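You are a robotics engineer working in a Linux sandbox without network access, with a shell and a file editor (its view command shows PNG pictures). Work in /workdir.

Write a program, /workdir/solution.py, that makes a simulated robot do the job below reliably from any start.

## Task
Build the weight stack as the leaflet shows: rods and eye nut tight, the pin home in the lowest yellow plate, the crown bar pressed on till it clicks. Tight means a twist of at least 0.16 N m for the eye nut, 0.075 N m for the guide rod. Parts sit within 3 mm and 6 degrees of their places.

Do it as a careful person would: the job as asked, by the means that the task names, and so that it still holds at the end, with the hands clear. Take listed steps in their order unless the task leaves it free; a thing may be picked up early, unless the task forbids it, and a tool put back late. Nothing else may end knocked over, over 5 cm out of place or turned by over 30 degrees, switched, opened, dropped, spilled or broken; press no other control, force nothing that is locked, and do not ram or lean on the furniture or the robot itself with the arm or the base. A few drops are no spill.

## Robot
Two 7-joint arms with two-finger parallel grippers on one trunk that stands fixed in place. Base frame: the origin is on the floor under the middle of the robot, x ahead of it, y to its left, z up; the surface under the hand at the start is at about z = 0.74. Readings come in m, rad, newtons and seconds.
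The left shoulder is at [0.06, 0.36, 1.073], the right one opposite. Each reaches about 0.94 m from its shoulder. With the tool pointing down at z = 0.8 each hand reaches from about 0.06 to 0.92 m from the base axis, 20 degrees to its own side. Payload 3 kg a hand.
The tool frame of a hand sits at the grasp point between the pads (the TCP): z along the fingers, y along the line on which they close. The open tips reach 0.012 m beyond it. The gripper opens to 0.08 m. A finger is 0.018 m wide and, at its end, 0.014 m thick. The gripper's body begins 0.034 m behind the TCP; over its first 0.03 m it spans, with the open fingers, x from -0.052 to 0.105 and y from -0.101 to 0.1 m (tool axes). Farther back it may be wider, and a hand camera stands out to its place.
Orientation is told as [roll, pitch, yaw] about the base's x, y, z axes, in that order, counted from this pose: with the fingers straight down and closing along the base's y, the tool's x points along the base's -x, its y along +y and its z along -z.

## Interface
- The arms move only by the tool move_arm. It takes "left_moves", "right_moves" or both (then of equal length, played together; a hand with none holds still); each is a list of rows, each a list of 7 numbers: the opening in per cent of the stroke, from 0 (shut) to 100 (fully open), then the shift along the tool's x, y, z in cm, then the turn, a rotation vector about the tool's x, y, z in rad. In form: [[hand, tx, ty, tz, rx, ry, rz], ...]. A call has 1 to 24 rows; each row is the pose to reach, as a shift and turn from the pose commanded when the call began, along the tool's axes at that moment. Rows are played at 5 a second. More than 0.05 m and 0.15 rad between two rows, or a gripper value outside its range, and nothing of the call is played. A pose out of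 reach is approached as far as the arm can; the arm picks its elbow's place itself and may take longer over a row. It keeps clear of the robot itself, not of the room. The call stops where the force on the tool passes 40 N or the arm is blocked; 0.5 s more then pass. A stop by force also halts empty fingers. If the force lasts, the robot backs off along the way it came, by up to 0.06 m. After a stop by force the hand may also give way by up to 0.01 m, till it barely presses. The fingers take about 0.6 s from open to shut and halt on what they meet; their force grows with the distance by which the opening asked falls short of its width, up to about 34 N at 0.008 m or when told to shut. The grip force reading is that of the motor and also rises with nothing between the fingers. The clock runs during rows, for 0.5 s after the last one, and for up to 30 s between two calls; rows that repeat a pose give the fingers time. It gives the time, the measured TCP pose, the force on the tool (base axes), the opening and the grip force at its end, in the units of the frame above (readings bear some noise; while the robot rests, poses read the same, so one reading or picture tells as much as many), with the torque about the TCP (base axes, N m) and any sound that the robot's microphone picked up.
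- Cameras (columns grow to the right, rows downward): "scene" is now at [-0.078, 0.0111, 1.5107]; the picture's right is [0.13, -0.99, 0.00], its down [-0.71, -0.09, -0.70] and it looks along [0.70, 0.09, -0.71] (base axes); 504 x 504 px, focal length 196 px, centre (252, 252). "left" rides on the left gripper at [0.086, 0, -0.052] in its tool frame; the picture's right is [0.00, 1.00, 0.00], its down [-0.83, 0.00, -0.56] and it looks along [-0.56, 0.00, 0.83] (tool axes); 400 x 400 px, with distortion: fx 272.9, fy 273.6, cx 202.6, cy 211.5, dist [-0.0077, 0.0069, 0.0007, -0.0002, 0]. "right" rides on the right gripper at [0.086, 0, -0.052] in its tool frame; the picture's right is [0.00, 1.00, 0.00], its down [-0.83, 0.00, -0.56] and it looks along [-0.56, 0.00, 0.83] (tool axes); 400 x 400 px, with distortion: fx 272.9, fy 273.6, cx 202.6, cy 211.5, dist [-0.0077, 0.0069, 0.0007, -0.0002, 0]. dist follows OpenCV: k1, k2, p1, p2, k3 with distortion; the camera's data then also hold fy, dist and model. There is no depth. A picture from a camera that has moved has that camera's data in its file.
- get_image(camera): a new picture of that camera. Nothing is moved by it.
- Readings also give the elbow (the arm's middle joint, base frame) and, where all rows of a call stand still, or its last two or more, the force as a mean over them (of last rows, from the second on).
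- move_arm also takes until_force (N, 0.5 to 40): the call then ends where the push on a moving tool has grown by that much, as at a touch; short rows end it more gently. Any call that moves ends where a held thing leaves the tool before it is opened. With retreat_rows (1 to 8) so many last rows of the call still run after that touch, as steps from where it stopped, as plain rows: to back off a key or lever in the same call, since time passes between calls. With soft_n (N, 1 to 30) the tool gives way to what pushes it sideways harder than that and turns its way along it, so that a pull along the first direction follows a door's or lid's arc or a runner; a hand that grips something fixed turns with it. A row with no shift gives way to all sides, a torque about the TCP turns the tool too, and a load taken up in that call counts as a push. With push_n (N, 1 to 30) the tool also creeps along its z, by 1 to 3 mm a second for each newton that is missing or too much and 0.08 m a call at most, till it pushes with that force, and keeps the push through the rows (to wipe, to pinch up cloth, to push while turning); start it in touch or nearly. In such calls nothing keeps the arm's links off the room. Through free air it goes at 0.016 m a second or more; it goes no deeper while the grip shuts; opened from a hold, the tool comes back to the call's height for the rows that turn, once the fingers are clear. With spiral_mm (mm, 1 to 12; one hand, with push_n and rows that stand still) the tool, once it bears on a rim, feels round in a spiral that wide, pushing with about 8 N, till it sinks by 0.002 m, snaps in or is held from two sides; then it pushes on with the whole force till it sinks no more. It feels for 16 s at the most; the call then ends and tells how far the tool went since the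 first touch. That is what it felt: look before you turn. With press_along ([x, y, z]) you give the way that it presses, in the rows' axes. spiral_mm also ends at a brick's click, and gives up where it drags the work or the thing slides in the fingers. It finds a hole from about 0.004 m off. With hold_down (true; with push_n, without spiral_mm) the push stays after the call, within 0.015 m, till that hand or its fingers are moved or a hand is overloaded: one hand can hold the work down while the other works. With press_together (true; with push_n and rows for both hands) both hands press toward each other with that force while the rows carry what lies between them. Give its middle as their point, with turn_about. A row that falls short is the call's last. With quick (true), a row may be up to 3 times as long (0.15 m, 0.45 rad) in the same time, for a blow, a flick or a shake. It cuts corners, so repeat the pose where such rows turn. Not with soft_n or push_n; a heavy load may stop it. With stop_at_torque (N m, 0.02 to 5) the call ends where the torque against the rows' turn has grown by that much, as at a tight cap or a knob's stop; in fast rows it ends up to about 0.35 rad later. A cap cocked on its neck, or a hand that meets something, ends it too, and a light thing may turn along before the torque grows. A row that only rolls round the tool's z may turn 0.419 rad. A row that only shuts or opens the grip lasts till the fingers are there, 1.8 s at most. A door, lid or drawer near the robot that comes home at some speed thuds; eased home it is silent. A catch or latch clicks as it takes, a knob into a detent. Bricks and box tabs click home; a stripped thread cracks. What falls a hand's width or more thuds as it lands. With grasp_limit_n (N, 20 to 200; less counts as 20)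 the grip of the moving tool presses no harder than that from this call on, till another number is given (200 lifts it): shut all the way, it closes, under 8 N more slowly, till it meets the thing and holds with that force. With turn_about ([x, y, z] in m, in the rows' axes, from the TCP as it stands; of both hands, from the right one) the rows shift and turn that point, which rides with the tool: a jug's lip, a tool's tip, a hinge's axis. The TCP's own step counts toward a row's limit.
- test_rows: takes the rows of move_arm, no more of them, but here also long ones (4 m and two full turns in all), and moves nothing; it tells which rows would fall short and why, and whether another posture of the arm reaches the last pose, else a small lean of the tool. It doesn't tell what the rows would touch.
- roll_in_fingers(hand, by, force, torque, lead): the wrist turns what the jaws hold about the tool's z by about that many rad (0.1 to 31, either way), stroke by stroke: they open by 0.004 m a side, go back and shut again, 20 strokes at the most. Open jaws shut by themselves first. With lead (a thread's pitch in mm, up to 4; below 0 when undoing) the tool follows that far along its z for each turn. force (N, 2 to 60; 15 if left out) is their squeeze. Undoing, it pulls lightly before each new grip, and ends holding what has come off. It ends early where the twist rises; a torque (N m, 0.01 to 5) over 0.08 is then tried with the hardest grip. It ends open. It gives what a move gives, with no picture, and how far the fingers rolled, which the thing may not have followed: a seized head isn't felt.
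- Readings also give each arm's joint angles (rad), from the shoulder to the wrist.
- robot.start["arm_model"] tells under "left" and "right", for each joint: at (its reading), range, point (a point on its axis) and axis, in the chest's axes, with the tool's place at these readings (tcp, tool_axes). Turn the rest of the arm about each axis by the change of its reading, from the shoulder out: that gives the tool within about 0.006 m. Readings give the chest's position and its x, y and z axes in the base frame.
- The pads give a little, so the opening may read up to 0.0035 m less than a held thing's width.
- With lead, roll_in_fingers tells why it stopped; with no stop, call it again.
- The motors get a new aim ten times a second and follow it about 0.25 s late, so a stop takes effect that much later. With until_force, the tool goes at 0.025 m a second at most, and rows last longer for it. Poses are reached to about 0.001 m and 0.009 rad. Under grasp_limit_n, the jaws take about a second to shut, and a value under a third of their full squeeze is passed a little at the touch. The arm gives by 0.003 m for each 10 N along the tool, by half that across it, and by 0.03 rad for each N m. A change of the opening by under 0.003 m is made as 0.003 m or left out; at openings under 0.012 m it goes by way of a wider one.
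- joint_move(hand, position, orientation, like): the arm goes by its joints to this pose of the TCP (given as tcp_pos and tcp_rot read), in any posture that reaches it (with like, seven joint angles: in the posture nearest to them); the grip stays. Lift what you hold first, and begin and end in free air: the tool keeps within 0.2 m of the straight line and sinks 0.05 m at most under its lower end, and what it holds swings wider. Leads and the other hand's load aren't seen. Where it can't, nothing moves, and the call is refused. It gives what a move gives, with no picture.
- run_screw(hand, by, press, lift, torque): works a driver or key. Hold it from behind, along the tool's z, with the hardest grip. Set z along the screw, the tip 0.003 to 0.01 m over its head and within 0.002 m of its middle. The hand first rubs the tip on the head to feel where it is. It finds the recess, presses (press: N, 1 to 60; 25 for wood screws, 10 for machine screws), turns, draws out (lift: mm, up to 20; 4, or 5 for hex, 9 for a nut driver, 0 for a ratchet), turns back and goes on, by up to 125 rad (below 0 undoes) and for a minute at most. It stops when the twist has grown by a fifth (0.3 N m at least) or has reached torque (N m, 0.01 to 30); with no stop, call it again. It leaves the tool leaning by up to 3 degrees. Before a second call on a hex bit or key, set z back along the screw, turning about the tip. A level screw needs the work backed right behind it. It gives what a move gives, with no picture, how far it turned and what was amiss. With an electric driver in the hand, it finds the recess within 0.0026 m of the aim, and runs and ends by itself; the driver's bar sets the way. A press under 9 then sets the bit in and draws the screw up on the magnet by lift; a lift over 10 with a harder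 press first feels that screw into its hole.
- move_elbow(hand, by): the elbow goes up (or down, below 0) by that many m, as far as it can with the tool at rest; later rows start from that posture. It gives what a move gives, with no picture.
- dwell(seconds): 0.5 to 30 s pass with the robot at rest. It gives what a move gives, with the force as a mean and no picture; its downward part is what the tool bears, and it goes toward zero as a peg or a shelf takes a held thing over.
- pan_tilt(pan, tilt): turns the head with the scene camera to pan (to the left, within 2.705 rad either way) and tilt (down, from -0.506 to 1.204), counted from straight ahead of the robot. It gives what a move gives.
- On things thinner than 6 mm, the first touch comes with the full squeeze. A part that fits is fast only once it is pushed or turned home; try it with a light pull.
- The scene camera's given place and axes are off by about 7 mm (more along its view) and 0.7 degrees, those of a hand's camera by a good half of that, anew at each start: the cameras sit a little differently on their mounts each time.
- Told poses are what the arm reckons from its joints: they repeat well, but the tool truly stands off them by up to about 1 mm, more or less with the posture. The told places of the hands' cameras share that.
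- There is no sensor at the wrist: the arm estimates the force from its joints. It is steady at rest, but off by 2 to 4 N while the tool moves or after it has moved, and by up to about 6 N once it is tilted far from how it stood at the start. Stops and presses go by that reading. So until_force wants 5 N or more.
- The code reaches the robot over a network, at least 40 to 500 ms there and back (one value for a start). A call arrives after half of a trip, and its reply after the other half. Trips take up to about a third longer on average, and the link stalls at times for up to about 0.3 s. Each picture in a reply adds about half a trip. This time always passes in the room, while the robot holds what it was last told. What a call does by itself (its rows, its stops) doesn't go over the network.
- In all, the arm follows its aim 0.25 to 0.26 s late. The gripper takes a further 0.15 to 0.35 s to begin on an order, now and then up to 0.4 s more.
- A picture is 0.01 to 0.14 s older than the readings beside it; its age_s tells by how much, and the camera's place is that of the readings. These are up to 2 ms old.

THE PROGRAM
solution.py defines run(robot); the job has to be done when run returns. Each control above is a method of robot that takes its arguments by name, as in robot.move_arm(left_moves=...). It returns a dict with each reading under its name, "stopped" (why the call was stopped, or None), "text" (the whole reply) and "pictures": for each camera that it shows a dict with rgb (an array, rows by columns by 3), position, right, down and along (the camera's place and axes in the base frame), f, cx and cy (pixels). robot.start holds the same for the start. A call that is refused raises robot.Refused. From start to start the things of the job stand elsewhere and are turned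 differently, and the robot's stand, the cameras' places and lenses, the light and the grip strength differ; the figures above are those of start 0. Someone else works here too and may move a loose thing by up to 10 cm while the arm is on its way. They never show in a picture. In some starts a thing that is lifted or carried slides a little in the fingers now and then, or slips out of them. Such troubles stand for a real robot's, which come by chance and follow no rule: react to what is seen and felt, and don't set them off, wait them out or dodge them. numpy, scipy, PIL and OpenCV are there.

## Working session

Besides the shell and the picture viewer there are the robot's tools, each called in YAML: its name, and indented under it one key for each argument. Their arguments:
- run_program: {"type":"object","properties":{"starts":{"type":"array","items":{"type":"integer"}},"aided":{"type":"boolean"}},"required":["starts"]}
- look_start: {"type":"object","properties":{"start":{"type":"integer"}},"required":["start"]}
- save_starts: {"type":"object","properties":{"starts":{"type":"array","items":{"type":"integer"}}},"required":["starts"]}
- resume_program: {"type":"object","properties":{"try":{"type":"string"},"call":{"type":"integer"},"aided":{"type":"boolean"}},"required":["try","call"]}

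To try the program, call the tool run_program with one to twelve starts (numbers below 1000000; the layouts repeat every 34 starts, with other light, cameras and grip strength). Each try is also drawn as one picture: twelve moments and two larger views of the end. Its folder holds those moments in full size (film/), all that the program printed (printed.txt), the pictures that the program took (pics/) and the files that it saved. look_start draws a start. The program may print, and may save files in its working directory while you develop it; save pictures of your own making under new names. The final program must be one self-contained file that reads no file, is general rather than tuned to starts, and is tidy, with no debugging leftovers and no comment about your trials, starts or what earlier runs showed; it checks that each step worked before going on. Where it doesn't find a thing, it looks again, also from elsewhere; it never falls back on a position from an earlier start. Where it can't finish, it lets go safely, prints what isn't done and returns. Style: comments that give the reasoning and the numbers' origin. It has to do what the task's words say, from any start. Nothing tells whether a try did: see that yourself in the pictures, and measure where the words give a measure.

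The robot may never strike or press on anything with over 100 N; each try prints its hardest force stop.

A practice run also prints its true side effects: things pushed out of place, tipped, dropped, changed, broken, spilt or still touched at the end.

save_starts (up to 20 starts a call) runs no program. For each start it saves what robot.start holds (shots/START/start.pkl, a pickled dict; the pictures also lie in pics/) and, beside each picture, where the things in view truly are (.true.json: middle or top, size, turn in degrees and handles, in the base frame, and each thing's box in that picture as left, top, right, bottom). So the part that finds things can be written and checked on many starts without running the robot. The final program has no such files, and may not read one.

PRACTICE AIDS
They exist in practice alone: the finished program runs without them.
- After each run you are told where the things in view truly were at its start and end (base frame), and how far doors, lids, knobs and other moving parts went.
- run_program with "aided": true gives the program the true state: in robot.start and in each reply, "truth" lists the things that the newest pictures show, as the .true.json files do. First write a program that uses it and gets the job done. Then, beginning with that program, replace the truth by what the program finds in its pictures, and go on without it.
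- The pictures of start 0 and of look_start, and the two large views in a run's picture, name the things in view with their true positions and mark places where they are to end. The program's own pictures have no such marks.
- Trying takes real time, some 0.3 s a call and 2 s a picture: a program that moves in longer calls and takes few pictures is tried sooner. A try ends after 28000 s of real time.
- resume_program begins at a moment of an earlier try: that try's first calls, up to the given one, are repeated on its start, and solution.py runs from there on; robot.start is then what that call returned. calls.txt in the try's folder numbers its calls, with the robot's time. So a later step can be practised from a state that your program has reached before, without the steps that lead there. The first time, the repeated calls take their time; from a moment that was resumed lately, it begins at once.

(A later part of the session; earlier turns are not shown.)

```bash
cd /workdir; cat src/i_bench.py | tail -n +121; cat src/j_handling.py
```

```text
        """The arms whose hands are empty, the nearer to p first."""
        return sorted((arm for arm in self.arms if not arm.thing), key=lambda arm: norm(p - arm.chain.points[1]))

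    def look_round(self, p, distance, count, through=()):
        """Pictures of the place p from a few sides; the things `through` may be in the line of sight."""
        views = []
        for arm in self.free_arms(p):
            outward = np.arctan2(*(p - arm.chain.points[1])[1::-1])
            for turns in ((0, 0.3, -0.3), (-0.9, -1.3, -0.6), (0.9, 1.3, 0.6)):
                if len(views) < count:
                    self.park(self.other(arm))
                    view = self.look_at(arm, p, distance, (0.55, 0.3, 0.8), outward + np.array(turns), through=through)
                    views += [view] if view else []
        return views

    # ---- knowing where things are

    def overview(self, ahead=0.0):
        """Pictures of all that the hands can reach, in two rows, from above the tallest thing."""
        views = []
        for arm, ys in ((self.left, (0.66, 0.47, 0.28, 0.09)), (self.right, (-0.54, -0.39, -0.24, -0.07))):
            self.park(*self.arms)
            arm.grip, own = STROKE, []
            for x, pitch, row in ((0.49, 0.3, ys), (0.73, 0.15, ys[::-1])):
                for y in np.array(row) + ahead:
                    drawn_in = 0.25 * max(0, abs(y - arm.sign * 0.36) - 0.15)
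                    arm.go(tool_pose((x - drawn_in, y, 1.07), 0, pitch), hold=2)
                    own.append(arm.look())
            arm.wood = wood_tint(own) if arm.wood is None else arm.wood
            for view in own:
                view.wood, view.arm = arm.wood, arm
            views += own
        self.park(*self.arms)
        return views

    def calibrate_cameras(self, base):
        """Learn each camera's mount on the base plate, and make both arms agree on where that is."""
        middle, found = base[:3, 3], []
        for arm in self.arms:
            over, views = tool_pose((middle[0] - 0.1, middle[1], 1.08)), []
            arm.go(over)
            for yaw, zenith, distance in ((0, 0.3, 0.3), (-1.6, 0.55, 0.26), (-0.9, 0.9, 0.3),
                                          (0, 0.75, 0.22), (0.5, 0.3, 0.26), (1.0, 0.75, 0.28)):
                T = camera_pose(middle, distance, zenith, yaw * arm.sign)
                if arm.chain.postures(T):
                    arm.go(T, hold=2)
                    views.append(arm.look())
            arm.go(over)
            self.park(arm)
            found.append(calibrate(views, base))
        if any(f is None or f[1].share < 0.7 for f in found):
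            return None
        common = between(found[0][1].T, found[1][1].T, 0.5)
        for arm, (fix, own) in zip(self.arms, found):
            arm.fix, arm.bias = fix, common[:3, 3] - own.T[:3, 3]
            arm.T, arm.aim = pose(arm.bias) @ arm.T, pose(arm.bias) @ arm.aim
        return common

    def survey(self):
        for arm in self.arms:
            arm.go(shift(z=1.08 - arm.T[2, 3]) @ arm.T)
        views = []
        for aside in (0, -0.07, 0.06):
            views += self.overview(aside)
            if self.base is None:
                rough = find_base(views)
                T = None if rough is None else self.calibrate_cameras(rough)
                if T is None:
                    continue
                self.base = Thing("base", BASE, T)
                for view in views:
                    view.cam = pose(view.arm.bias) @ view.told @ view.arm.fix
            stand = find_fixture(views, FULL_STAND, 0.143, (0.130, 0.036))
            holder = find_fixture(views, FULL_HOLDER, 0.060, (0.100, 0.036))
            if stand is not None and holder is not None:
                break
        else:
            raise Hopeless("the base plate, the rods or the head plate cannot be found")
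        self.things = [self.base, Thing("stand", STAND, stand), Thing("head", HEAD, stand @ PERCHED),
                       Thing("holder", HOLDER, holder)] + [Thing("rod", ROD, holder @ T) for T in RACKED]
        parts = find_loose(views, [k for k in KINDS.values() if k.part not in (NUT, ROD, HEAD)], self.things)
        self.things += parts + find_leaflet(views, self.base)
        table, clutter = find_clutter(views, self.things)
        self.things += clutter
        # The kit's own share of the table ends a little beyond its two fixtures.
        self.kit = (table[0] + 0.02, table[1] - 0.06, stand[1, 3] - 0.13, table[3] - 0.02)
        self.things += find_loose(views, [KINDS["nut"]], self.things, self.kit)

    def restock(self, views, area, kinds):
        """Take on what the pictures show of the parts that are missing."""
        area = (max(area[0], self.kit[0] - 0.02), min(area[1], self.kit[1] + 0.04),
                max(area[2], self.kit[2] - 0.1), min(area[3], self.kit[3] + 0.02))
        for kind in (KINDS[k] for k in kinds if len(self.all(k)) < KINDS[k].count):
            known, wanted, new = self.around(), kind.count - len(self.all(kind.name)), []
            found = [] if kind.part in (ROD, HEAD) else find_loose(views, [kind], known, area)
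            # A part that shows few of its edges as if it lay flat may well lie otherwise.
            sure = [t for t in found if t.share > (0.45 if kind.part is NUT else 0.8)]
            if len(sure) < wanted:
                found += find_fallen(views, kind, known + sure, area)
            for t in sorted(found, key=lambda t: (t not in sure, -t.share)):
                phantom = t.share < 0.85 and sum(k is kind and norm(p - t.p) < 0.015 for k, p in self.vacant) > 1
                middles = [u.points()[:, :3].mean(0) for u in [t] + new]
                if len(new) < wanted and not phantom and all(norm(m - middles[0]) > 0.025 for m in middles[1:]):
                    LOG("found", t.kind, t.share, t.p, t.T[2, :3])
                    new.append(t)
            self.things += new
            for rod in new if kind.part is ROD else []:
                self.find_stud(rod)

    def resurvey(self, aside=0.0):
        """Forget where the loose parts lay and which grips on them failed, and find them afresh."""
        self.left.failures, self.right.failures = [], []
        views, lying = self.overview(aside), self.lying()
        self.things = [t for t in self.things if t not in lying]
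        self.restock(views, AREA, KINDS)

    def find_stud(self, rod):
        """Both ends of a rod are 8 mm thick, but the thread is dull: half as bright as the shaft, the spigot all of it."""
        shines = []
        for end, inward in ((0, -1), (-ROD_LENGTH, 1)):
            views = self.look_round(apply(rod.T, end * EZ), 0.14, 2)
            T = close_fit(ROD, rod.T, views, KINDS["rod"].unknown_askew, 0.003).T if views else rod.T

            def brightness(view, a, b):
                aside = unit(cross(T[:3, 2], view.eye - rod.p))
                axis = apply(T, np.outer(end + inward * np.linspace(a, b, 8), EZ))
                return view.sample(view.project(axis[:, None] + np.outer(span(0.002, 0.001), aside))).mean()

            shines.append(np.mean([brightness(v, 0.003, 0.009) / brightness(v, 0.016, 0.028) for v in views] or [0.78]))
        LOG("stud", shines)
        if shines[0] < shines[1]:
            rod.T = rod.T @ shift(z=-ROD_LENGTH) @ turn(x=np.pi)

    def still_stands(self, thing):
        """Whether a rod or the head plate has dropped back to where it was taken from."""
        views, solids = self.look_round(thing.p - 0.04 * EZ, 0.24, 2), solids_of(self.around(thing))
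        turns = np.arange(12) * np.pi / 12 if thing.part is HEAD else [0]
        fits = [close_fit(thing.part, thing.T @ turn(z=a), views, (0.003, 0.003, 0.003, 0.02, 0.02, 0.1 * (thing.part is HEAD)), 0.005, solids)
                for a in turns if views]
        f = max(fits, key=lambda f: f.share, default=Fit(None))
        LOG("still stands", thing.kind, f.share)
        thing.T = f.T if f.share > 0.55 else thing.T
        return f.share > 0.55

    def seek(self, thing):
        """The part is not where it was: look round that place, then over the whole table."""
        p = np.append((thing.p if thing.lost is None else thing.lost)[:2], TABLE)
        stands = thing.standing and not thing.built and self.still_stands(thing)
        views = [] if stands else self.look_round(p, 0.3, 3)
        thing.lost = None
        if not stands:
            self.things.remove(thing)
            count, far = len(self.all(thing.kind)), 0.3 if thing.part is ROD else 0.2
            self.restock(views, (p[0] - far, p[0] + far, p[1] - far, p[1] + far), [thing.kind])
            if len(self.all(thing.kind)) == count:
                self.resurvey()

    def confirm(self, thing, views):
        """Put the part's pose right from near pictures; False if they do not show it there."""
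        solids, kind = solids_of(t for t in self.around(thing) if norm(t.p - thing.p) < 0.3), KINDS[thing.kind]
        if thing.part is NUT:
            f = nut_near(views, apply(thing.T, 0.015 * EZ), solids, self.base if thing.askew else None)
        elif thing.askew:
            middle = pose(thing.skin[:, :3].mean(0))
            f = close_fit(Group((thing.part, inv(middle))), thing.T @ middle, views, kind.unknown_askew, 0.004, solids)
            f.T = face_up(kind, f.T @ inv(middle))
        else:
            T = search(thing.part, thing.T, views[0], {0: span(0.005, MM), 1: span(0.005, MM)}, solids)[0]
            f = max((close_fit(thing.part, P, views, kind.unknown, 0.002, solids) for P in (thing.T, T)), key=lambda f: f.share)
        LOG("confirm", thing.kind, f.share, (f.T[:3, 3] - thing.p) * 1000)
        # The arm's error differs from picture to picture, and the part may have been moved before the last one.
        last = close_fit(thing.part, f.T, views[-1:], [0.7 * MM] * 3 + [0] * 3, MM, solids)
        LOG("   last", last.share, last.count)
        if max(f.share, last.share - 0.2) < (0.4 if thing.part in (NUT, ROD, HEAD) else 0.5) or last.count and last.share < 0.3:
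            self.vacant.append((kind, thing.p))
            return False
        thing.T = f.T
        return True

    def follow_base(self):
        """The base plate lies loose. If it has been pushed, all that is on it has gone with it."""
        on_it = [t for t in self.things if t.entered]
        views, solids = self.look_round(self.base.p, 0.28, 2, on_it), solids_of(self.around(self.base))
        self.park(*self.arms)
        for far in (0.012, 0.03):
            grid = {0: span(far, 0.0015), 1: span(far, 0.0015), 5: span(7 * far, 0.015)}
            starts = [self.base.T] + [search(BASE, self.base.T, v, grid, solids)[0] for v in views]
            f = max((fit(BASE, T, views, ON_TABLE, (3, 2, 1.5), solids) for T in starts), key=lambda f: f.share)
            LOG("follow base", f.share, (f.T[:3, 3] - self.base.p) * 1000, yaw_of(f.T) - yaw_of(self.base.T), len(views))
            if f.share > 0.6:
                break
        if f.share > 0.5 and apart(f.T, self.base.T) > 0.0012:
            moved = f.T @ inv(self.base.T)
            for thing in on_it + [self.base]:
                thing.T = moved @ thing.T
# ----------------------------------------------------------------------------------------------
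# Fetching parts
# ----------------------------------------------------------------------------------------------
class Handling(Bench):
    wanted = None, []  # the kind of part that is to be built in next, and the arms that reach its place

    def come_over(self, thing, grip):
        """Bring the hand over the grip and look. Returns the grip's pose as the part truly lies, or None."""
        arm, was = grip.arm, thing.T
        # Polished steel needs pictures from several sides, and an awkward grip may face away.
        awkward = thing.part is NUT or thing.askew or not grip.fitting
        views = self.look_round(thing.points()[:, :3].mean(0), 0.24 if thing.part is ROD else 0.18, 2) if awkward else []
        self.park(self.other(arm))
        arm.jaws(grip.opening)
        if self.reach(arm, [grip.hover @ grip.T]) is None:
            LOG("void", "no way", thing.kind)
            arm.failures.append(grip.T)
            return None
        if not self.confirm(thing, views + [arm.look()]):
            arm.failures.append(grip.T)
            self.seek(thing)
            return None
        G = (pose(thing.p - was[:3, 3]) if thing.part is BUFFER and not thing.askew else thing.T @ inv(was)) @ grip.T
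        space = self.space(arm, thing)
        above = space.straight(arm.q, grip.hover @ G, -0.002)
        if apart(G, grip.T) > 0.03 or above is None or space.straight(above, G, -0.002) is None:
            LOG("void", thing.kind, apart(G, grip.T), above is None)
            arm.failures += [grip.T] * (apart(G, grip.T) < 0.004)
            return None
        return G

    def come_over_standing(self, thing, grip):
        """The same for a rod or the head plate. These are tall, so they take a picture from either side."""
        arm, views = grip.arm, []
        self.park(self.other(arm))
        arm.jaws(grip.opening)
        for y in (-0.04, 0.04):
            if self.reach(arm, [shift(z=0.07) @ grip.T @ shift(y=k * y) for k in (1, 0.5, 0)]) is not None:
                views.append(arm.look())
        ground = flat(*thing.p[:2], TABLE)
        beside = [t for t in self.fixed() if t.part in (HOLDER, STAND, ROD) and t is not thing and norm((t.p - thing.p)[:2]) < 0.07]
        if not views:
            arm.failures.append(grip.T)
            return None
        f = close_fit(Group(*[(t.part, inv(ground) @ t.T) for t in beside + [thing]]), ground, views, ON_TABLE, 0.003)
        own = close_fit(thing.part, f.T @ inv(ground) @ thing.T, views, [0.002] * 3 + [0.01, 0.01, 0.05], 0.002,
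                        solids_of(beside))
        LOG("fixture", thing.kind, f.share, own.share, (own.T[:3, 3] - thing.p) * 1000, rotvec(inv(thing.T) @ own.T))
        if own.share < 0.45:
            self.seek(thing)
            return None
        G = pose(own.T[:3, 3], rot(rotvec(own.T @ inv(thing.T)) * EZ)) @ pose(-thing.p) @ grip.T
        thing.T = own.T
        return G

    def pick(self, thing, grip):
        """Lift the part by that grip. False if it lay elsewhere, so that the plan is void."""
        arm = grip.arm
        G = self.come_over_standing(thing, grip) if thing.standing else self.come_over(thing, grip)
        if G is None:
            return False
        # The holder is 48 mm deep, the stand's tube as long as the stem.
        lift = {ROD: 0.075, HEAD: 0.15}[thing.part] if thing.standing and not thing.upended else HOVER
        with arm.trying(grip.T):
            arm.settle(grip.hover @ G, 0.5 * MM)
            arm.way_out, thing.resting = arm.aim, thing.T
            if not arm.feel(inv(grip.hover) @ arm.aim, 9) and arm.T[2, 3] > G[2, 3] + 0.002:
                raise Trouble(f"the fingers met something beside the {thing.kind}")
            arm.take(thing, KINDS[thing.kind].squeeze)
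            arm.check_hold()
            arm.leave(pose(lift / HOVER * grip.hover[:3, 3]) @ arm.aim)
        arm.check_hold()
        return True

    def finished_bench(self):
        """The things that will be in the way once the stack stands."""
        stack = [Thing("rod", ROD, self.base.T @ T) for T in ROD_PLACES]
        stack.append(Thing("stack", Clutter([box((0.13, 0.036, 0.15), (0, 0, 0.084))]), self.base.T))
        return [t for t in self.fixed() if t.kind != "rod"] + stack

    def fitting_grip(self, thing, things):
        """A grip by which the part can be built in, be it after passing it to the other hand."""
        kind, arms = self.wanted
        if thing.kind != kind:
            arms = self.arms
        elif thing.part in (ROD, HEAD) and not thing.standing:
            arms = [self.other(arm) for arm in arms]
        return plan_grip(arms, [g for g in grips(thing) if g.fitting], things)

    def handy(self, thing, things):
        return self.fitting_grip(thing, things + [thing]) is not None

    def free_places(self, thing, rest, away):
        """Poses on the table where the part would be in nobody's way, the nearest first."""
        base, wide = self.base.p, 0.1 * (thing.part in (ROD, HEAD))
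        points, places = np.vstack([t.points() for t in self.around(thing)]), []
        for x, y in itertools.product(np.arange(max(self.kit[0] + 0.06, 0.33) + wide / 2, base[0] + 0.1, 0.025),
                                      np.arange(self.kit[2], self.kit[3] - 0.06 - wide, 0.025)):
            # The lanes beside the base and before its middle are left to the hands that build.
            beside = abs(x - base[0]) < 0.1 + wide and abs(y - base[1]) < 0.25 + 3 * wide
            lane = beside or x > base[0] - 0.17 - 2 * wide and abs(y - base[1]) < 0.08 + wide
            crowding = any(np.hypot(x - p[0], y - p[1]) < 0.2 for p in away)
            places.append((np.hypot(x - thing.p[0], y - thing.p[1]) + lane + crowding + 0.5 * max(0, x - base[0] + 0.1), x, y))
        for _, x, y in sorted(places):
            near = points[np.hypot(points[:, 0] - x, points[:, 1] - y) < 0.13 + wide]
            for yaw in np.array([0, 4, 1, -1, 3, 5, 2, -2]) * np.pi / 4:
                T = flat(x, y, TABLE, yaw) @ rest
                if all((s.moved(T).distance(near[:, :3]) - near[:, 3]).min(initial=1) > 0.028 for s in thing.bulk):
                    yield T

    def put_aside(self, arm, away=()):
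        """Lay down what the hand holds, well away from these places, where the right grip can take it again."""
        thing, later, early = arm.thing, self.finished_bench() + self.lying(), False
        away = [*away, *thing.laid]  # a place that has not served is not tried again
        twists = (0, 0.55, -0.55) if thing.part is NUT else (0,)  # the closing jaws may have twisted it
        if thing.part is HEAD and arm.holds_upright():
            rest = TRIPOD @ turn(z=np.pi * (arm.held[0, 0] > 0))  # the camera's end up
        elif thing.part is NUT and arm.holds_upright():
            rest = NUT_RESTS[0]
        else:  # the head plate's edge keeps its stem 12 mm off the table
            rest = shift(z=0.012 * (thing.part is HEAD)) @ inv(ground_of(thing.at(thing.resting))) @ thing.resting
        empty = Space(arm, self.around(), min(STROKE, arm.opening + 0.012))
        # A part that has slid up between the pads is let go a little over the table, which the fingers must clear.
        spare = min(MM - Space(arm, [], empty.opening).hand(shift(z=TABLE) @ rest @ inv(arm.held)), 0.025)
        for choosy in (True, False):
            for T in itertools.islice(self.free_places(thing, rest, away), 500):
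                G = shift(z=spare) @ T @ inv(arm.held)
                if empty.hand(G) < -0.002 or not any(empty.clearance(q) > -0.002 for q in arm.chain.postures(G)):
                    continue
                if choosy and not all(self.handy(thing.at(pose(T[:3, 3], rot(a * EZ) @ T[:3, :3])), later) for a in twists):
                    continue
                if self.reach(arm, [shift(z=HOVER) @ G]) is None:
                    continue
                arm.way_out = arm.aim
                down = arm.feel(G, 7) or arm.T[2, 3] < G[2, 3] + 0.006
                LOG("put aside", thing.kind, T[:3, 3], yaw_of(T), arm.T[2, 3] - G[2, 3], choosy)
                # If it touches too soon at a second place too, it hangs askew in the hand and is let down there.
                if down or early:
                    arm.release(empty.opening)
                    thing.T, thing.lost = T, None if down else T[:3, 3]
                    thing.laid.append(thing.p)
                    arm.leave()
                    return None if down else self.seek(thing)
                early, away = True, [*away, T[:3, 3]]
                arm.leave()
                arm.failures += [shift(z=HOVER) @ G]
        raise Trouble(f"no place to lay down the {thing.kind}")

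    def drag(self, thing, press, path):
        """Draw the part along the table under a fingertip: rubber on steel grips better than steel on wood."""
        arm = press.arm
        P = self.come_over(thing, press)
        if P is None:
            return
        arm.failures.append(press.T)  # should the part not move, the next try is another one
        arm.settle(press.hover @ P, 0.6 * MM)
        arm.way_out = arm.aim
        LOG("drag", thing.kind, arm.side, thing.p, path[-1][1][:3, 3], press.opening, press.T[:3, 2])
        if arm.feel(shift(z=0.004) @ P, 7) and arm.feel(shift(z=-0.006) @ P, 5, 0.0015):
            raise Trouble(f"the fingertip missed the {thing.kind}")
        start, poses = arm.aim, []
        for tool, _ in path:
            poses += ramp(poses[-1] if poses else start, pose(tool[:3, 3] - press.T[:3, 3]) @ start, 0.005)
        arm.way_out, thing.lost = None, (thing.p + path[-1][1][:3, 3]) / 2
        try:
            arm.play(poses + poses[-1:], push_n=8, press_along=[float(v) for v in -start[2, :3]])
        finally:
            arm.by(0.012 * EZ)
            arm.feel(shift(z=HOVER - 0.012) @ arm.aim, 10)
        self.seek(thing)

    def topple(self, thing):
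        """Push a part that has come to stand on an edge over onto its side. False if no hand can."""
        push, end = plan_push(self.arms, thing, self.around(thing))
        if push is None:
            return False
        arm = push.arm
        arm.failures.append(push.T)  # should the part not fall, the next try is another one
        self.park(self.other(arm))
        arm.jaws(push.opening)
        self.travel(arm, push.hover @ push.T)
        LOG("topple", thing.kind, arm.side, thing.p, end[:3, 3] - push.T[:3, 3], push.opening, end[:3, 2])
        arm.way_out, thing.lost = arm.aim, thing.p
        if arm.feel(push.T, 7):
            arm.feel(end, 10)
        arm.leave(push.hover @ arm.aim)
        self.seek(thing)
        return True

    def shift_part(self, thing, away=()):
        """One move that makes the part easier to take, or takes it away from these places. False if there is none."""
        grip = None if thing.standing else plan_grip(self.arms, grips(thing), self.around())
        if grip:
            if self.pick(thing, grip):
                self.put_aside(grip.arm, away)
            return True
        neighbours = sorted((t for t in self.lying() if t is not thing and len(away) < 2), key=lambda t: norm(t.p - thing.p))
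        grip = plan_grip(self.arms, grips(thing), self.fixed() + [thing])
        for t in neighbours if grip else []:
            if Space(grip.arm, [t], grip.opening).clearance(grip.q) < 0 and self.shift_part(t, [*away, thing.p]):
                return True
        if thing.upended:
            return self.topple(thing)
        plan = plan_drag(self.arms, thing, self.around(thing), self.kit)
        if neighbours and (plan is None or not plan[2]):
            free = plan_drag(self.arms, thing, self.fixed(), self.kit)
            for t in neighbours if free and (plan is None or free[2]) else []:
                points = t.points()[:, :3]
                in_path = any(s.distance(points).min() < 0.012 for _, T in free[1] for s in thing.at(T).solids())
                in_hand = any(Space(free[0].arm, [t], free[0].opening).hand(G) < 0 for G in (free[0].T, free[1][-1][0]))
                if (in_path or in_hand) and self.shift_part(t, [*away, thing.p]):
                    return True
        if plan:
            self.drag(thing, *plan[:2])
        return plan is not None

    def clear_site(self):
        """Move away now those parts near the base that the stack would shut in."""
        passed = []
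        for _ in range(30):
            later = self.finished_bench()
            shut_in = [t for t in self.lying() if t not in passed and abs(t.p[1] - self.base.p[1]) < 0.29]
            for thing in sorted(shut_in, key=lambda t: t.p[0]):
                if self.handy(thing, later) or not self.shift_part(thing):
                    passed.append(thing)
                else:
                    break
            else:
                return

    def set_head_aside(self, parts):
        """In its stand the head plate bars the way to what lies far behind it."""
        for head in self.loose("head"):
            behind = [t.p for t in parts if t is not head and norm((t.p - head.p)[:2]) < 0.25]
            grip = plan_grip(self.arms, grips(head), self.around()) if behind and head.T[2, 2] > 0.9 else None
            if grip:
                if self.pick(head, grip):
                    self.put_aside(grip.arm, behind)
                return True
        return False

    def fetch(self, kind, goal):
        """The arm that now holds a part of this kind, by a grip fit for building it in at goal."""
        over = tool_pose((*goal[:2, 3], self.base.p[2] + 0.32))  # as high as the hand goes over the rods
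        shortest = min(arm.chain.stretch(over) for arm in self.arms)
        self.wanted = kind, [arm for arm in self.arms if arm.chain.stretch(over) <= max(0.985, shortest)]
        for arm in self.arms:
            if arm.thing and arm.thing.kind == kind:
                return arm
        fruitless = 0
        for _ in range(20):
            parts = sorted(self.loose(kind), key=lambda t: (t.standing, not t.askew, norm(t.p - self.base.p)))
            for thing in parts:
                grip = self.fitting_grip(thing, self.around())
                if grip:
                    if self.pick(thing, grip):
                        return grip.arm
                    break
            else:
                if any(self.shift_part(thing) for thing in parts) or self.set_head_aside(parts):
                    fruitless = 0
                elif fruitless == 2:
                    break
                else:
                    self.resurvey((-0.07, 0.06)[fruitless])
                    fruitless += 1
        raise Hopeless(f"no {kind} can be " + ("reached" if self.loose(kind) else "found"))
```

```bash
cd /workdir; cat src/k_fitting.py
```

```text
# ----------------------------------------------------------------------------------------------
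# Lining a held part up with its place, and seeing whether it got there
# ----------------------------------------------------------------------------------------------
class Fitting(Handling):
    latest = None  # the newest picture of the stack
    drifted = False  # whether the base plate may have moved since it was last measured

    def anchor(self, views, marks, near, hidden_by=()):
        """Move the views together so that they show the marks just where these are known to be.

        What is then measured in them is relative to the marks, and free of the arm's own error.
        Returns the move from where the marks are known to be to where the arm finds them.
        """
        pivot = pose(near)
        group = Group(*[(t.part, inv(pivot) @ t.T) for t in marks])
        solids = solids_of(t for t in self.built() if all(t.T is not m.T for m in marks)) + list(hidden_by)
        f = close_fit(group, pivot, views, [0.002] * 3 + [0.002, 0.002, 0.01], 0.003, solids)
        LOG("anchor", f.share, f.count, (f.T[:3, 3] - near) * 1000, rotvec(f.T), f.spread[:3] * 1000)
        # The joints between plates of one colour do not show, nor the base's edges in the stack's shadow.
        if f.share < {PLATE: 0.25, BASE: 0.35}.get(marks[0].part, 0.49):
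            raise Trouble("the stack is not seen where it stood")
        for view in views:
            view.cam, view.tool = pivot @ inv(f.T) @ view.cam, pivot @ inv(f.T) @ view.tool
        found = f.T @ inv(pivot)
        if marks[0] is self.base:
            self.drifted |= f.share < 0.6 or apart(found @ self.base.T, self.base.T) > 0.0025
        return found

    def regard(self, arm, views, shape=None, rolling=0.01):
        """Measure how the part sits in the hand. Between the pads it can slide and swing, and a round one roll."""
        thing, G = arm.thing, arm.T
        in_hand, solids = Group((shape or thing.part, arm.held)), solids_of(self.built())
        solids += [s.moved(G) for s in finger_solids(arm.opening)]
        slid = search(in_hand, G, views[0], {0: span(0.008, MM), 2: span(0.008, MM), 4: span(0.42, 0.03)}, solids)[0]
        fits = [close_fit(in_hand, P, views, (0.003, 0.001, 0.003, rolling, 0.05, 0.01), 0.002, solids) for P in (G, slid)]
        f = fits[1] if fits[1].share > fits[0].share + 0.05 else fits[0]
        LOG("regard", thing.kind, f.share, f.count, (inv(G) @ f.T)[:3, 3] * 1000, rotvec(inv(G) @ f.T), f.spread[:3] * 1000, f.spread[3:], fits[0].share)
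        if f.share < 0.4:
            raise Trouble(f"the {thing.kind} is not seen in the hand")
        arm.held = inv(G) @ f.T @ arm.held

    def line_up(self, arm, marks, mouth, target, distance, zeniths, shape=None):
        """Measure the held part against the marks: by its own hand's camera, and by the other's from across."""
        helper, hand = self.other(arm), arm.solids()
        load, views = [s.moved(arm.T) for s in arm.load], [arm.look()]
        found = self.anchor(views, marks, mouth, load)
        view = self.look_at(helper, target, distance, zeniths, -helper.sign * np.array([1.2, 1.0, 1.9, 0.8, 1.4]), hand)
        if view:
            self.anchor([view], marks, mouth, hand + load)
            views.insert(0, view)
        self.regard(arm, views, shape)
        self.park(helper)
        return found

    def meeting_place(self, arm):
        """Bring the held part upright to where the other hand can come down on it. Returns that hand's grip."""
        helper, thing, space = self.other(arm), arm.thing, self.space(arm)
        poses = []
        for back, y, z, yaw in itertools.product((0.12, 0.2), (0, -0.1, 0.1), (1.0, 0.93), np.arange(16) * np.pi / 8):
            G = pose((self.base.p[0] - back, arm.sign * y, z), rot(yaw * EZ) @ arm.held[:3, :3].T)
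            poses.append((G[:3, 2] @ (-0.5, arm.sign, 0), len(poses), G))  # the fingers point across and ahead
        for _, _, G in sorted(poses):
            for q in arm.chain.postures(G, (0, 1.5, -1.5)) if not arm.shuns(G) and space.hand(G) >= 0 else []:
                if q[5] < 0.35 or space.clearance(q) < 0:
                    continue
                there = thing.at(G @ arm.held)
                grip = plan_grip([helper], top_grips(there), self.around() + [arm.bare(q), there], least=-0.004)
                way = grip and space.rows(arm, q, G)
                if way:
                    self.follow(arm, way)
                    return inv(there.T) @ grip.T, grip.opening
        raise Trouble(f"no room to pass the {thing.kind} over")

    def pass_over(self, arm):
        """A part that lay on its side is turned upright, and the other hand takes it from above."""
        helper, thing = self.other(arm), arm.thing
        self.park(helper, arm)
        on_part, opening = self.meeting_place(arm)
        arm.check_hold()
        top = apply(arm.T @ arm.held @ on_part, 0.02 * EZ)
        outward = np.arctan2(*(top - helper.chain.points[1])[1::-1])
        view = self.look_at(helper, top, 0.2, (0.9, 0.6, 1.2), outward + np.array([0, 0.5, -0.5, 1, -1]), arm.solids())
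        views = [view] if view else []
        if views:
            self.regard(arm, views, rolling=0.05)
        helper.jaws(opening)
        self.travel(helper, arm.T @ arm.held @ on_part @ shift(z=-HOVER - 0.005))
        self.regard(arm, [helper.look()] + views, rolling=0.05)
        thing.T = arm.T @ arm.held
        helper.settle(thing.T @ on_part @ shift(z=-0.03))
        helper.way_out = helper.aim
        if not helper.feel(helper.aim @ shift(z=0.03), 7):
            raise Trouble(f"the fingers met something beside the {thing.kind}")
        arm.way_out = arm.aim @ shift(z=-0.06)
        helper.take(thing)
        helper.check_hold()
        arm.thing = None
        arm.jaws(arm.opening + 0.014)
        arm.leave()
        helper.leave()
        self.park(arm)
        helper.check_hold()
        return helper

    def sink(self, arm, G, way=-EZ, force=6):
        """Move the held part along `way` until the tool is as far as G. At a rim, feel round for the hole."""
        for _ in range(3):
            if arm.feel(pose(way * ((G[:3, 3] - arm.aim[:3, 3]) @ way)) @ arm.aim, force, 0.003):
                return
            if (G[:3, 3] - arm.T[:3, 3]) @ way < MM:
                return
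            LOG("caught", arm.thing.kind, arm.T[:3, 3] - G[:3, 3], arm.force)
            arm.play([arm.aim] * 2, push_n=7, spiral_mm=3, press_along=[float(v) for v in way @ arm.aim[:3, :3]])
        raise Trouble(f"the {arm.thing.kind} does not find its hole")

    def poke(self, arm, G, tip):
        """How far below G the tool gets before the held part meets something."""
        arm.by((G[2, 3] - arm.aim[2, 3]) * EZ)
        arm.settle(G, point=tip)
        arm.feel(shift(z=-0.016) @ arm.aim, 5, 0.002)
        return G[2, 3] - arm.T[2, 3]

    def find_thread(self, arm, G, tip, rim):
        """Lower the part from G into the thread's lead-in, which is 3.5 mm deeper than the `rim`.

        The lead-in takes a part from about 1.2 mm off. After a miss, places round about are tried.
        """
        for radius, count in ((0, 1), (0.0018, 6), (0, 1), (0.0034, 12)):
            # The part can swing between the pads, so it is likeliest to be off along the tool's x.
            for a in sorted(np.arange(count) * 2 * np.pi / count, key=lambda a: abs(np.sin(a))):
                depth = self.poke(arm, pose(radius * unit(rot(a * EZ) @ G[:3, 0] * (1, 1, 0))) @ G, tip)
                if 0.5 * MM < depth - rim < 2.8 * MM:  # it may be on the lead-in's slope
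                    arm.feel(shift(z=-0.005) @ arm.aim, 5, 0.001)
                LOG("poke", arm.thing.kind, radius, a, (depth - rim) * 1000, (G[2, 3] - arm.T[2, 3] - rim) * 1000, arm.force)
                if G[2, 3] - arm.T[2, 3] - rim > 2.5 * MM:
                    return
                rim = min(rim, depth)
        raise Trouble(f"the {arm.thing.kind} does not find its thread")

    def start_thread(self, arm, angle):
        """Turn the part in under a light push. A light pull then tells whether the thread has caught."""
        axis, start = pose((arm.T @ arm.held)[:3, 3]), shift(z=-0.002) @ arm.aim
        arm.play([axis @ turn(z=-a) @ inv(axis) @ start for a in np.linspace(0, angle, int(angle / 0.1) + 2)])
        arm.by((arm.T[2, 3] - arm.aim[2, 3]) * EZ, hold=1)
        if arm.feel(shift(z=0.005) @ arm.aim, 5, 0.001):
            raise Trouble(f"the {arm.thing.kind}'s thread has not caught")
        arm.thing.entered = True

    def grasp(self, arm, thing, G, opening, away):
        """Shut the jaws on a part that is in the stack already, coming from `away`."""
        if apart(arm.aim, G) > 0.08:
            arm.leave()
            self.park(self.other(arm))
            arm.jaws(opening)
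            self.travel(arm, pose(away) @ G, pose(1.5 * away) @ G)
        arm.way_out, arm.grip = pose(away) @ G, opening
        if not arm.feel(G, 8):
            raise Trouble(f"the fingers met something beside the {thing.kind}")
        arm.settle(G)
        arm.take(thing)
        arm.check_hold()

    def inspect(self, goal, yaw):
        """A picture of that place in the stack, from before it and to one side."""
        height = goal[2, 3] - self.base.p[2]
        for arm in sorted(self.free_arms(goal[:3, 3]), key=lambda arm: norm(arm.T[:3, 3] - goal[:3, 3])):
            self.park(self.other(arm))
            view = self.look_at(arm, goal[:3, 3] - 0.35 * height * EZ, 0.17 + 0.5 * height, (1.0, 0.8, 0.6),
                                arm.sign * (yaw + np.array([0, 0.3, -0.3, 0.6])), through=[t for t in self.things if t.entered])
            if view:
                return view
        raise Trouble("no clear view of the stack")

    def locate(self, thing, goal, view):
        """The part's pose at its place or on the way in, as the picture shows it; None if it does not."""
        solids = solids_of(self.built())
        try:
            self.anchor([view], [self.base] + self.built("rod"), goal[:3, 3], thing.at(goal).solids())
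        except Trouble:
            self.drifted = True
            return None
        # Its hole or its rods leave the part one way to go, so a single picture tells how far it is.
        if thing.part is PIN:
            play, starts = (0.003, 0.5 * MM, 0.7 * MM, 0, 0.05, 0.03), list(self.hanging_pin(goal, view, solids)[:3])
        else:
            highest = 0.013 if thing.part in (ROD, NUT) else ROD_PLACES[0][2, 3] + self.base.p[2] - goal[2, 3]
            play = (0.4 * MM, 0.4 * MM, 0.003, 0.01, 0.02, 0.1 if thing.part is NUT else 0.01)
            starts = [search(thing.part, goal @ turn(z=a), view, {2: np.arange(0, highest, MM)}, solids)[0]
                      for a in np.arange(0, np.pi, 0.2 if thing.part is NUT else 4)]
        fits = [close_fit(thing.part, T, [view], play, 0.002, solids) for T in [thing.T] + starts]
        f = fits[0] if fits[0].share > 0.7 else max(fits, key=lambda f: f.share)
        LOG("locate", thing.kind, f.share, f.count, (inv(goal) @ f.T)[:3, 3] * 1000, rotvec(inv(goal) @ f.T), f.spread[:3] * 1000, fits[0].share)
        return f.T if f.share > 0.5 else None

    def hanging_pin(self, goal, view, solids):
        """Poses that the pin may have part way in, the likeliest first: it swings about its hole's mouth."""
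        mouth = goal @ shift(x=0.011)
        poses = [mouth @ turn(z=yaw) @ turn(y=-droop) @ shift(x=-0.011 - out) for out in np.arange(0, 0.035, 0.002)
                 for droop in np.arange(0, 0.02 + 12 * out, 0.03) for yaw in span(8 * out, 0.04)]
        return best_poses(PIN, goal @ shift(x=-0.015), np.array(poses), view, solids)

    def sits(self, thing, goal, view=None):
        """Whether the part is seen at its place. In doubt, look again from two more sides."""
        seen, way = None, goal[:3, 0] if thing.part is PIN else -EZ
        for yaw in [None] * (view is not None) + [-0.6, 0.4]:
            self.latest = view if yaw is None else self.inspect(goal, yaw)
            T = self.locate(thing, goal, self.latest)
            if T is not None and (goal[:3, 3] - T[:3, 3]) @ way < 2 * MM:
                thing.T = pose(goal[:3, 3], T[:3, :3]) if thing.part is NUT else goal
                return True
            seen = seen if T is None else T
        thing.T, thing.entered = (thing.T, False) if seen is None else (seen, True)
        return False
```

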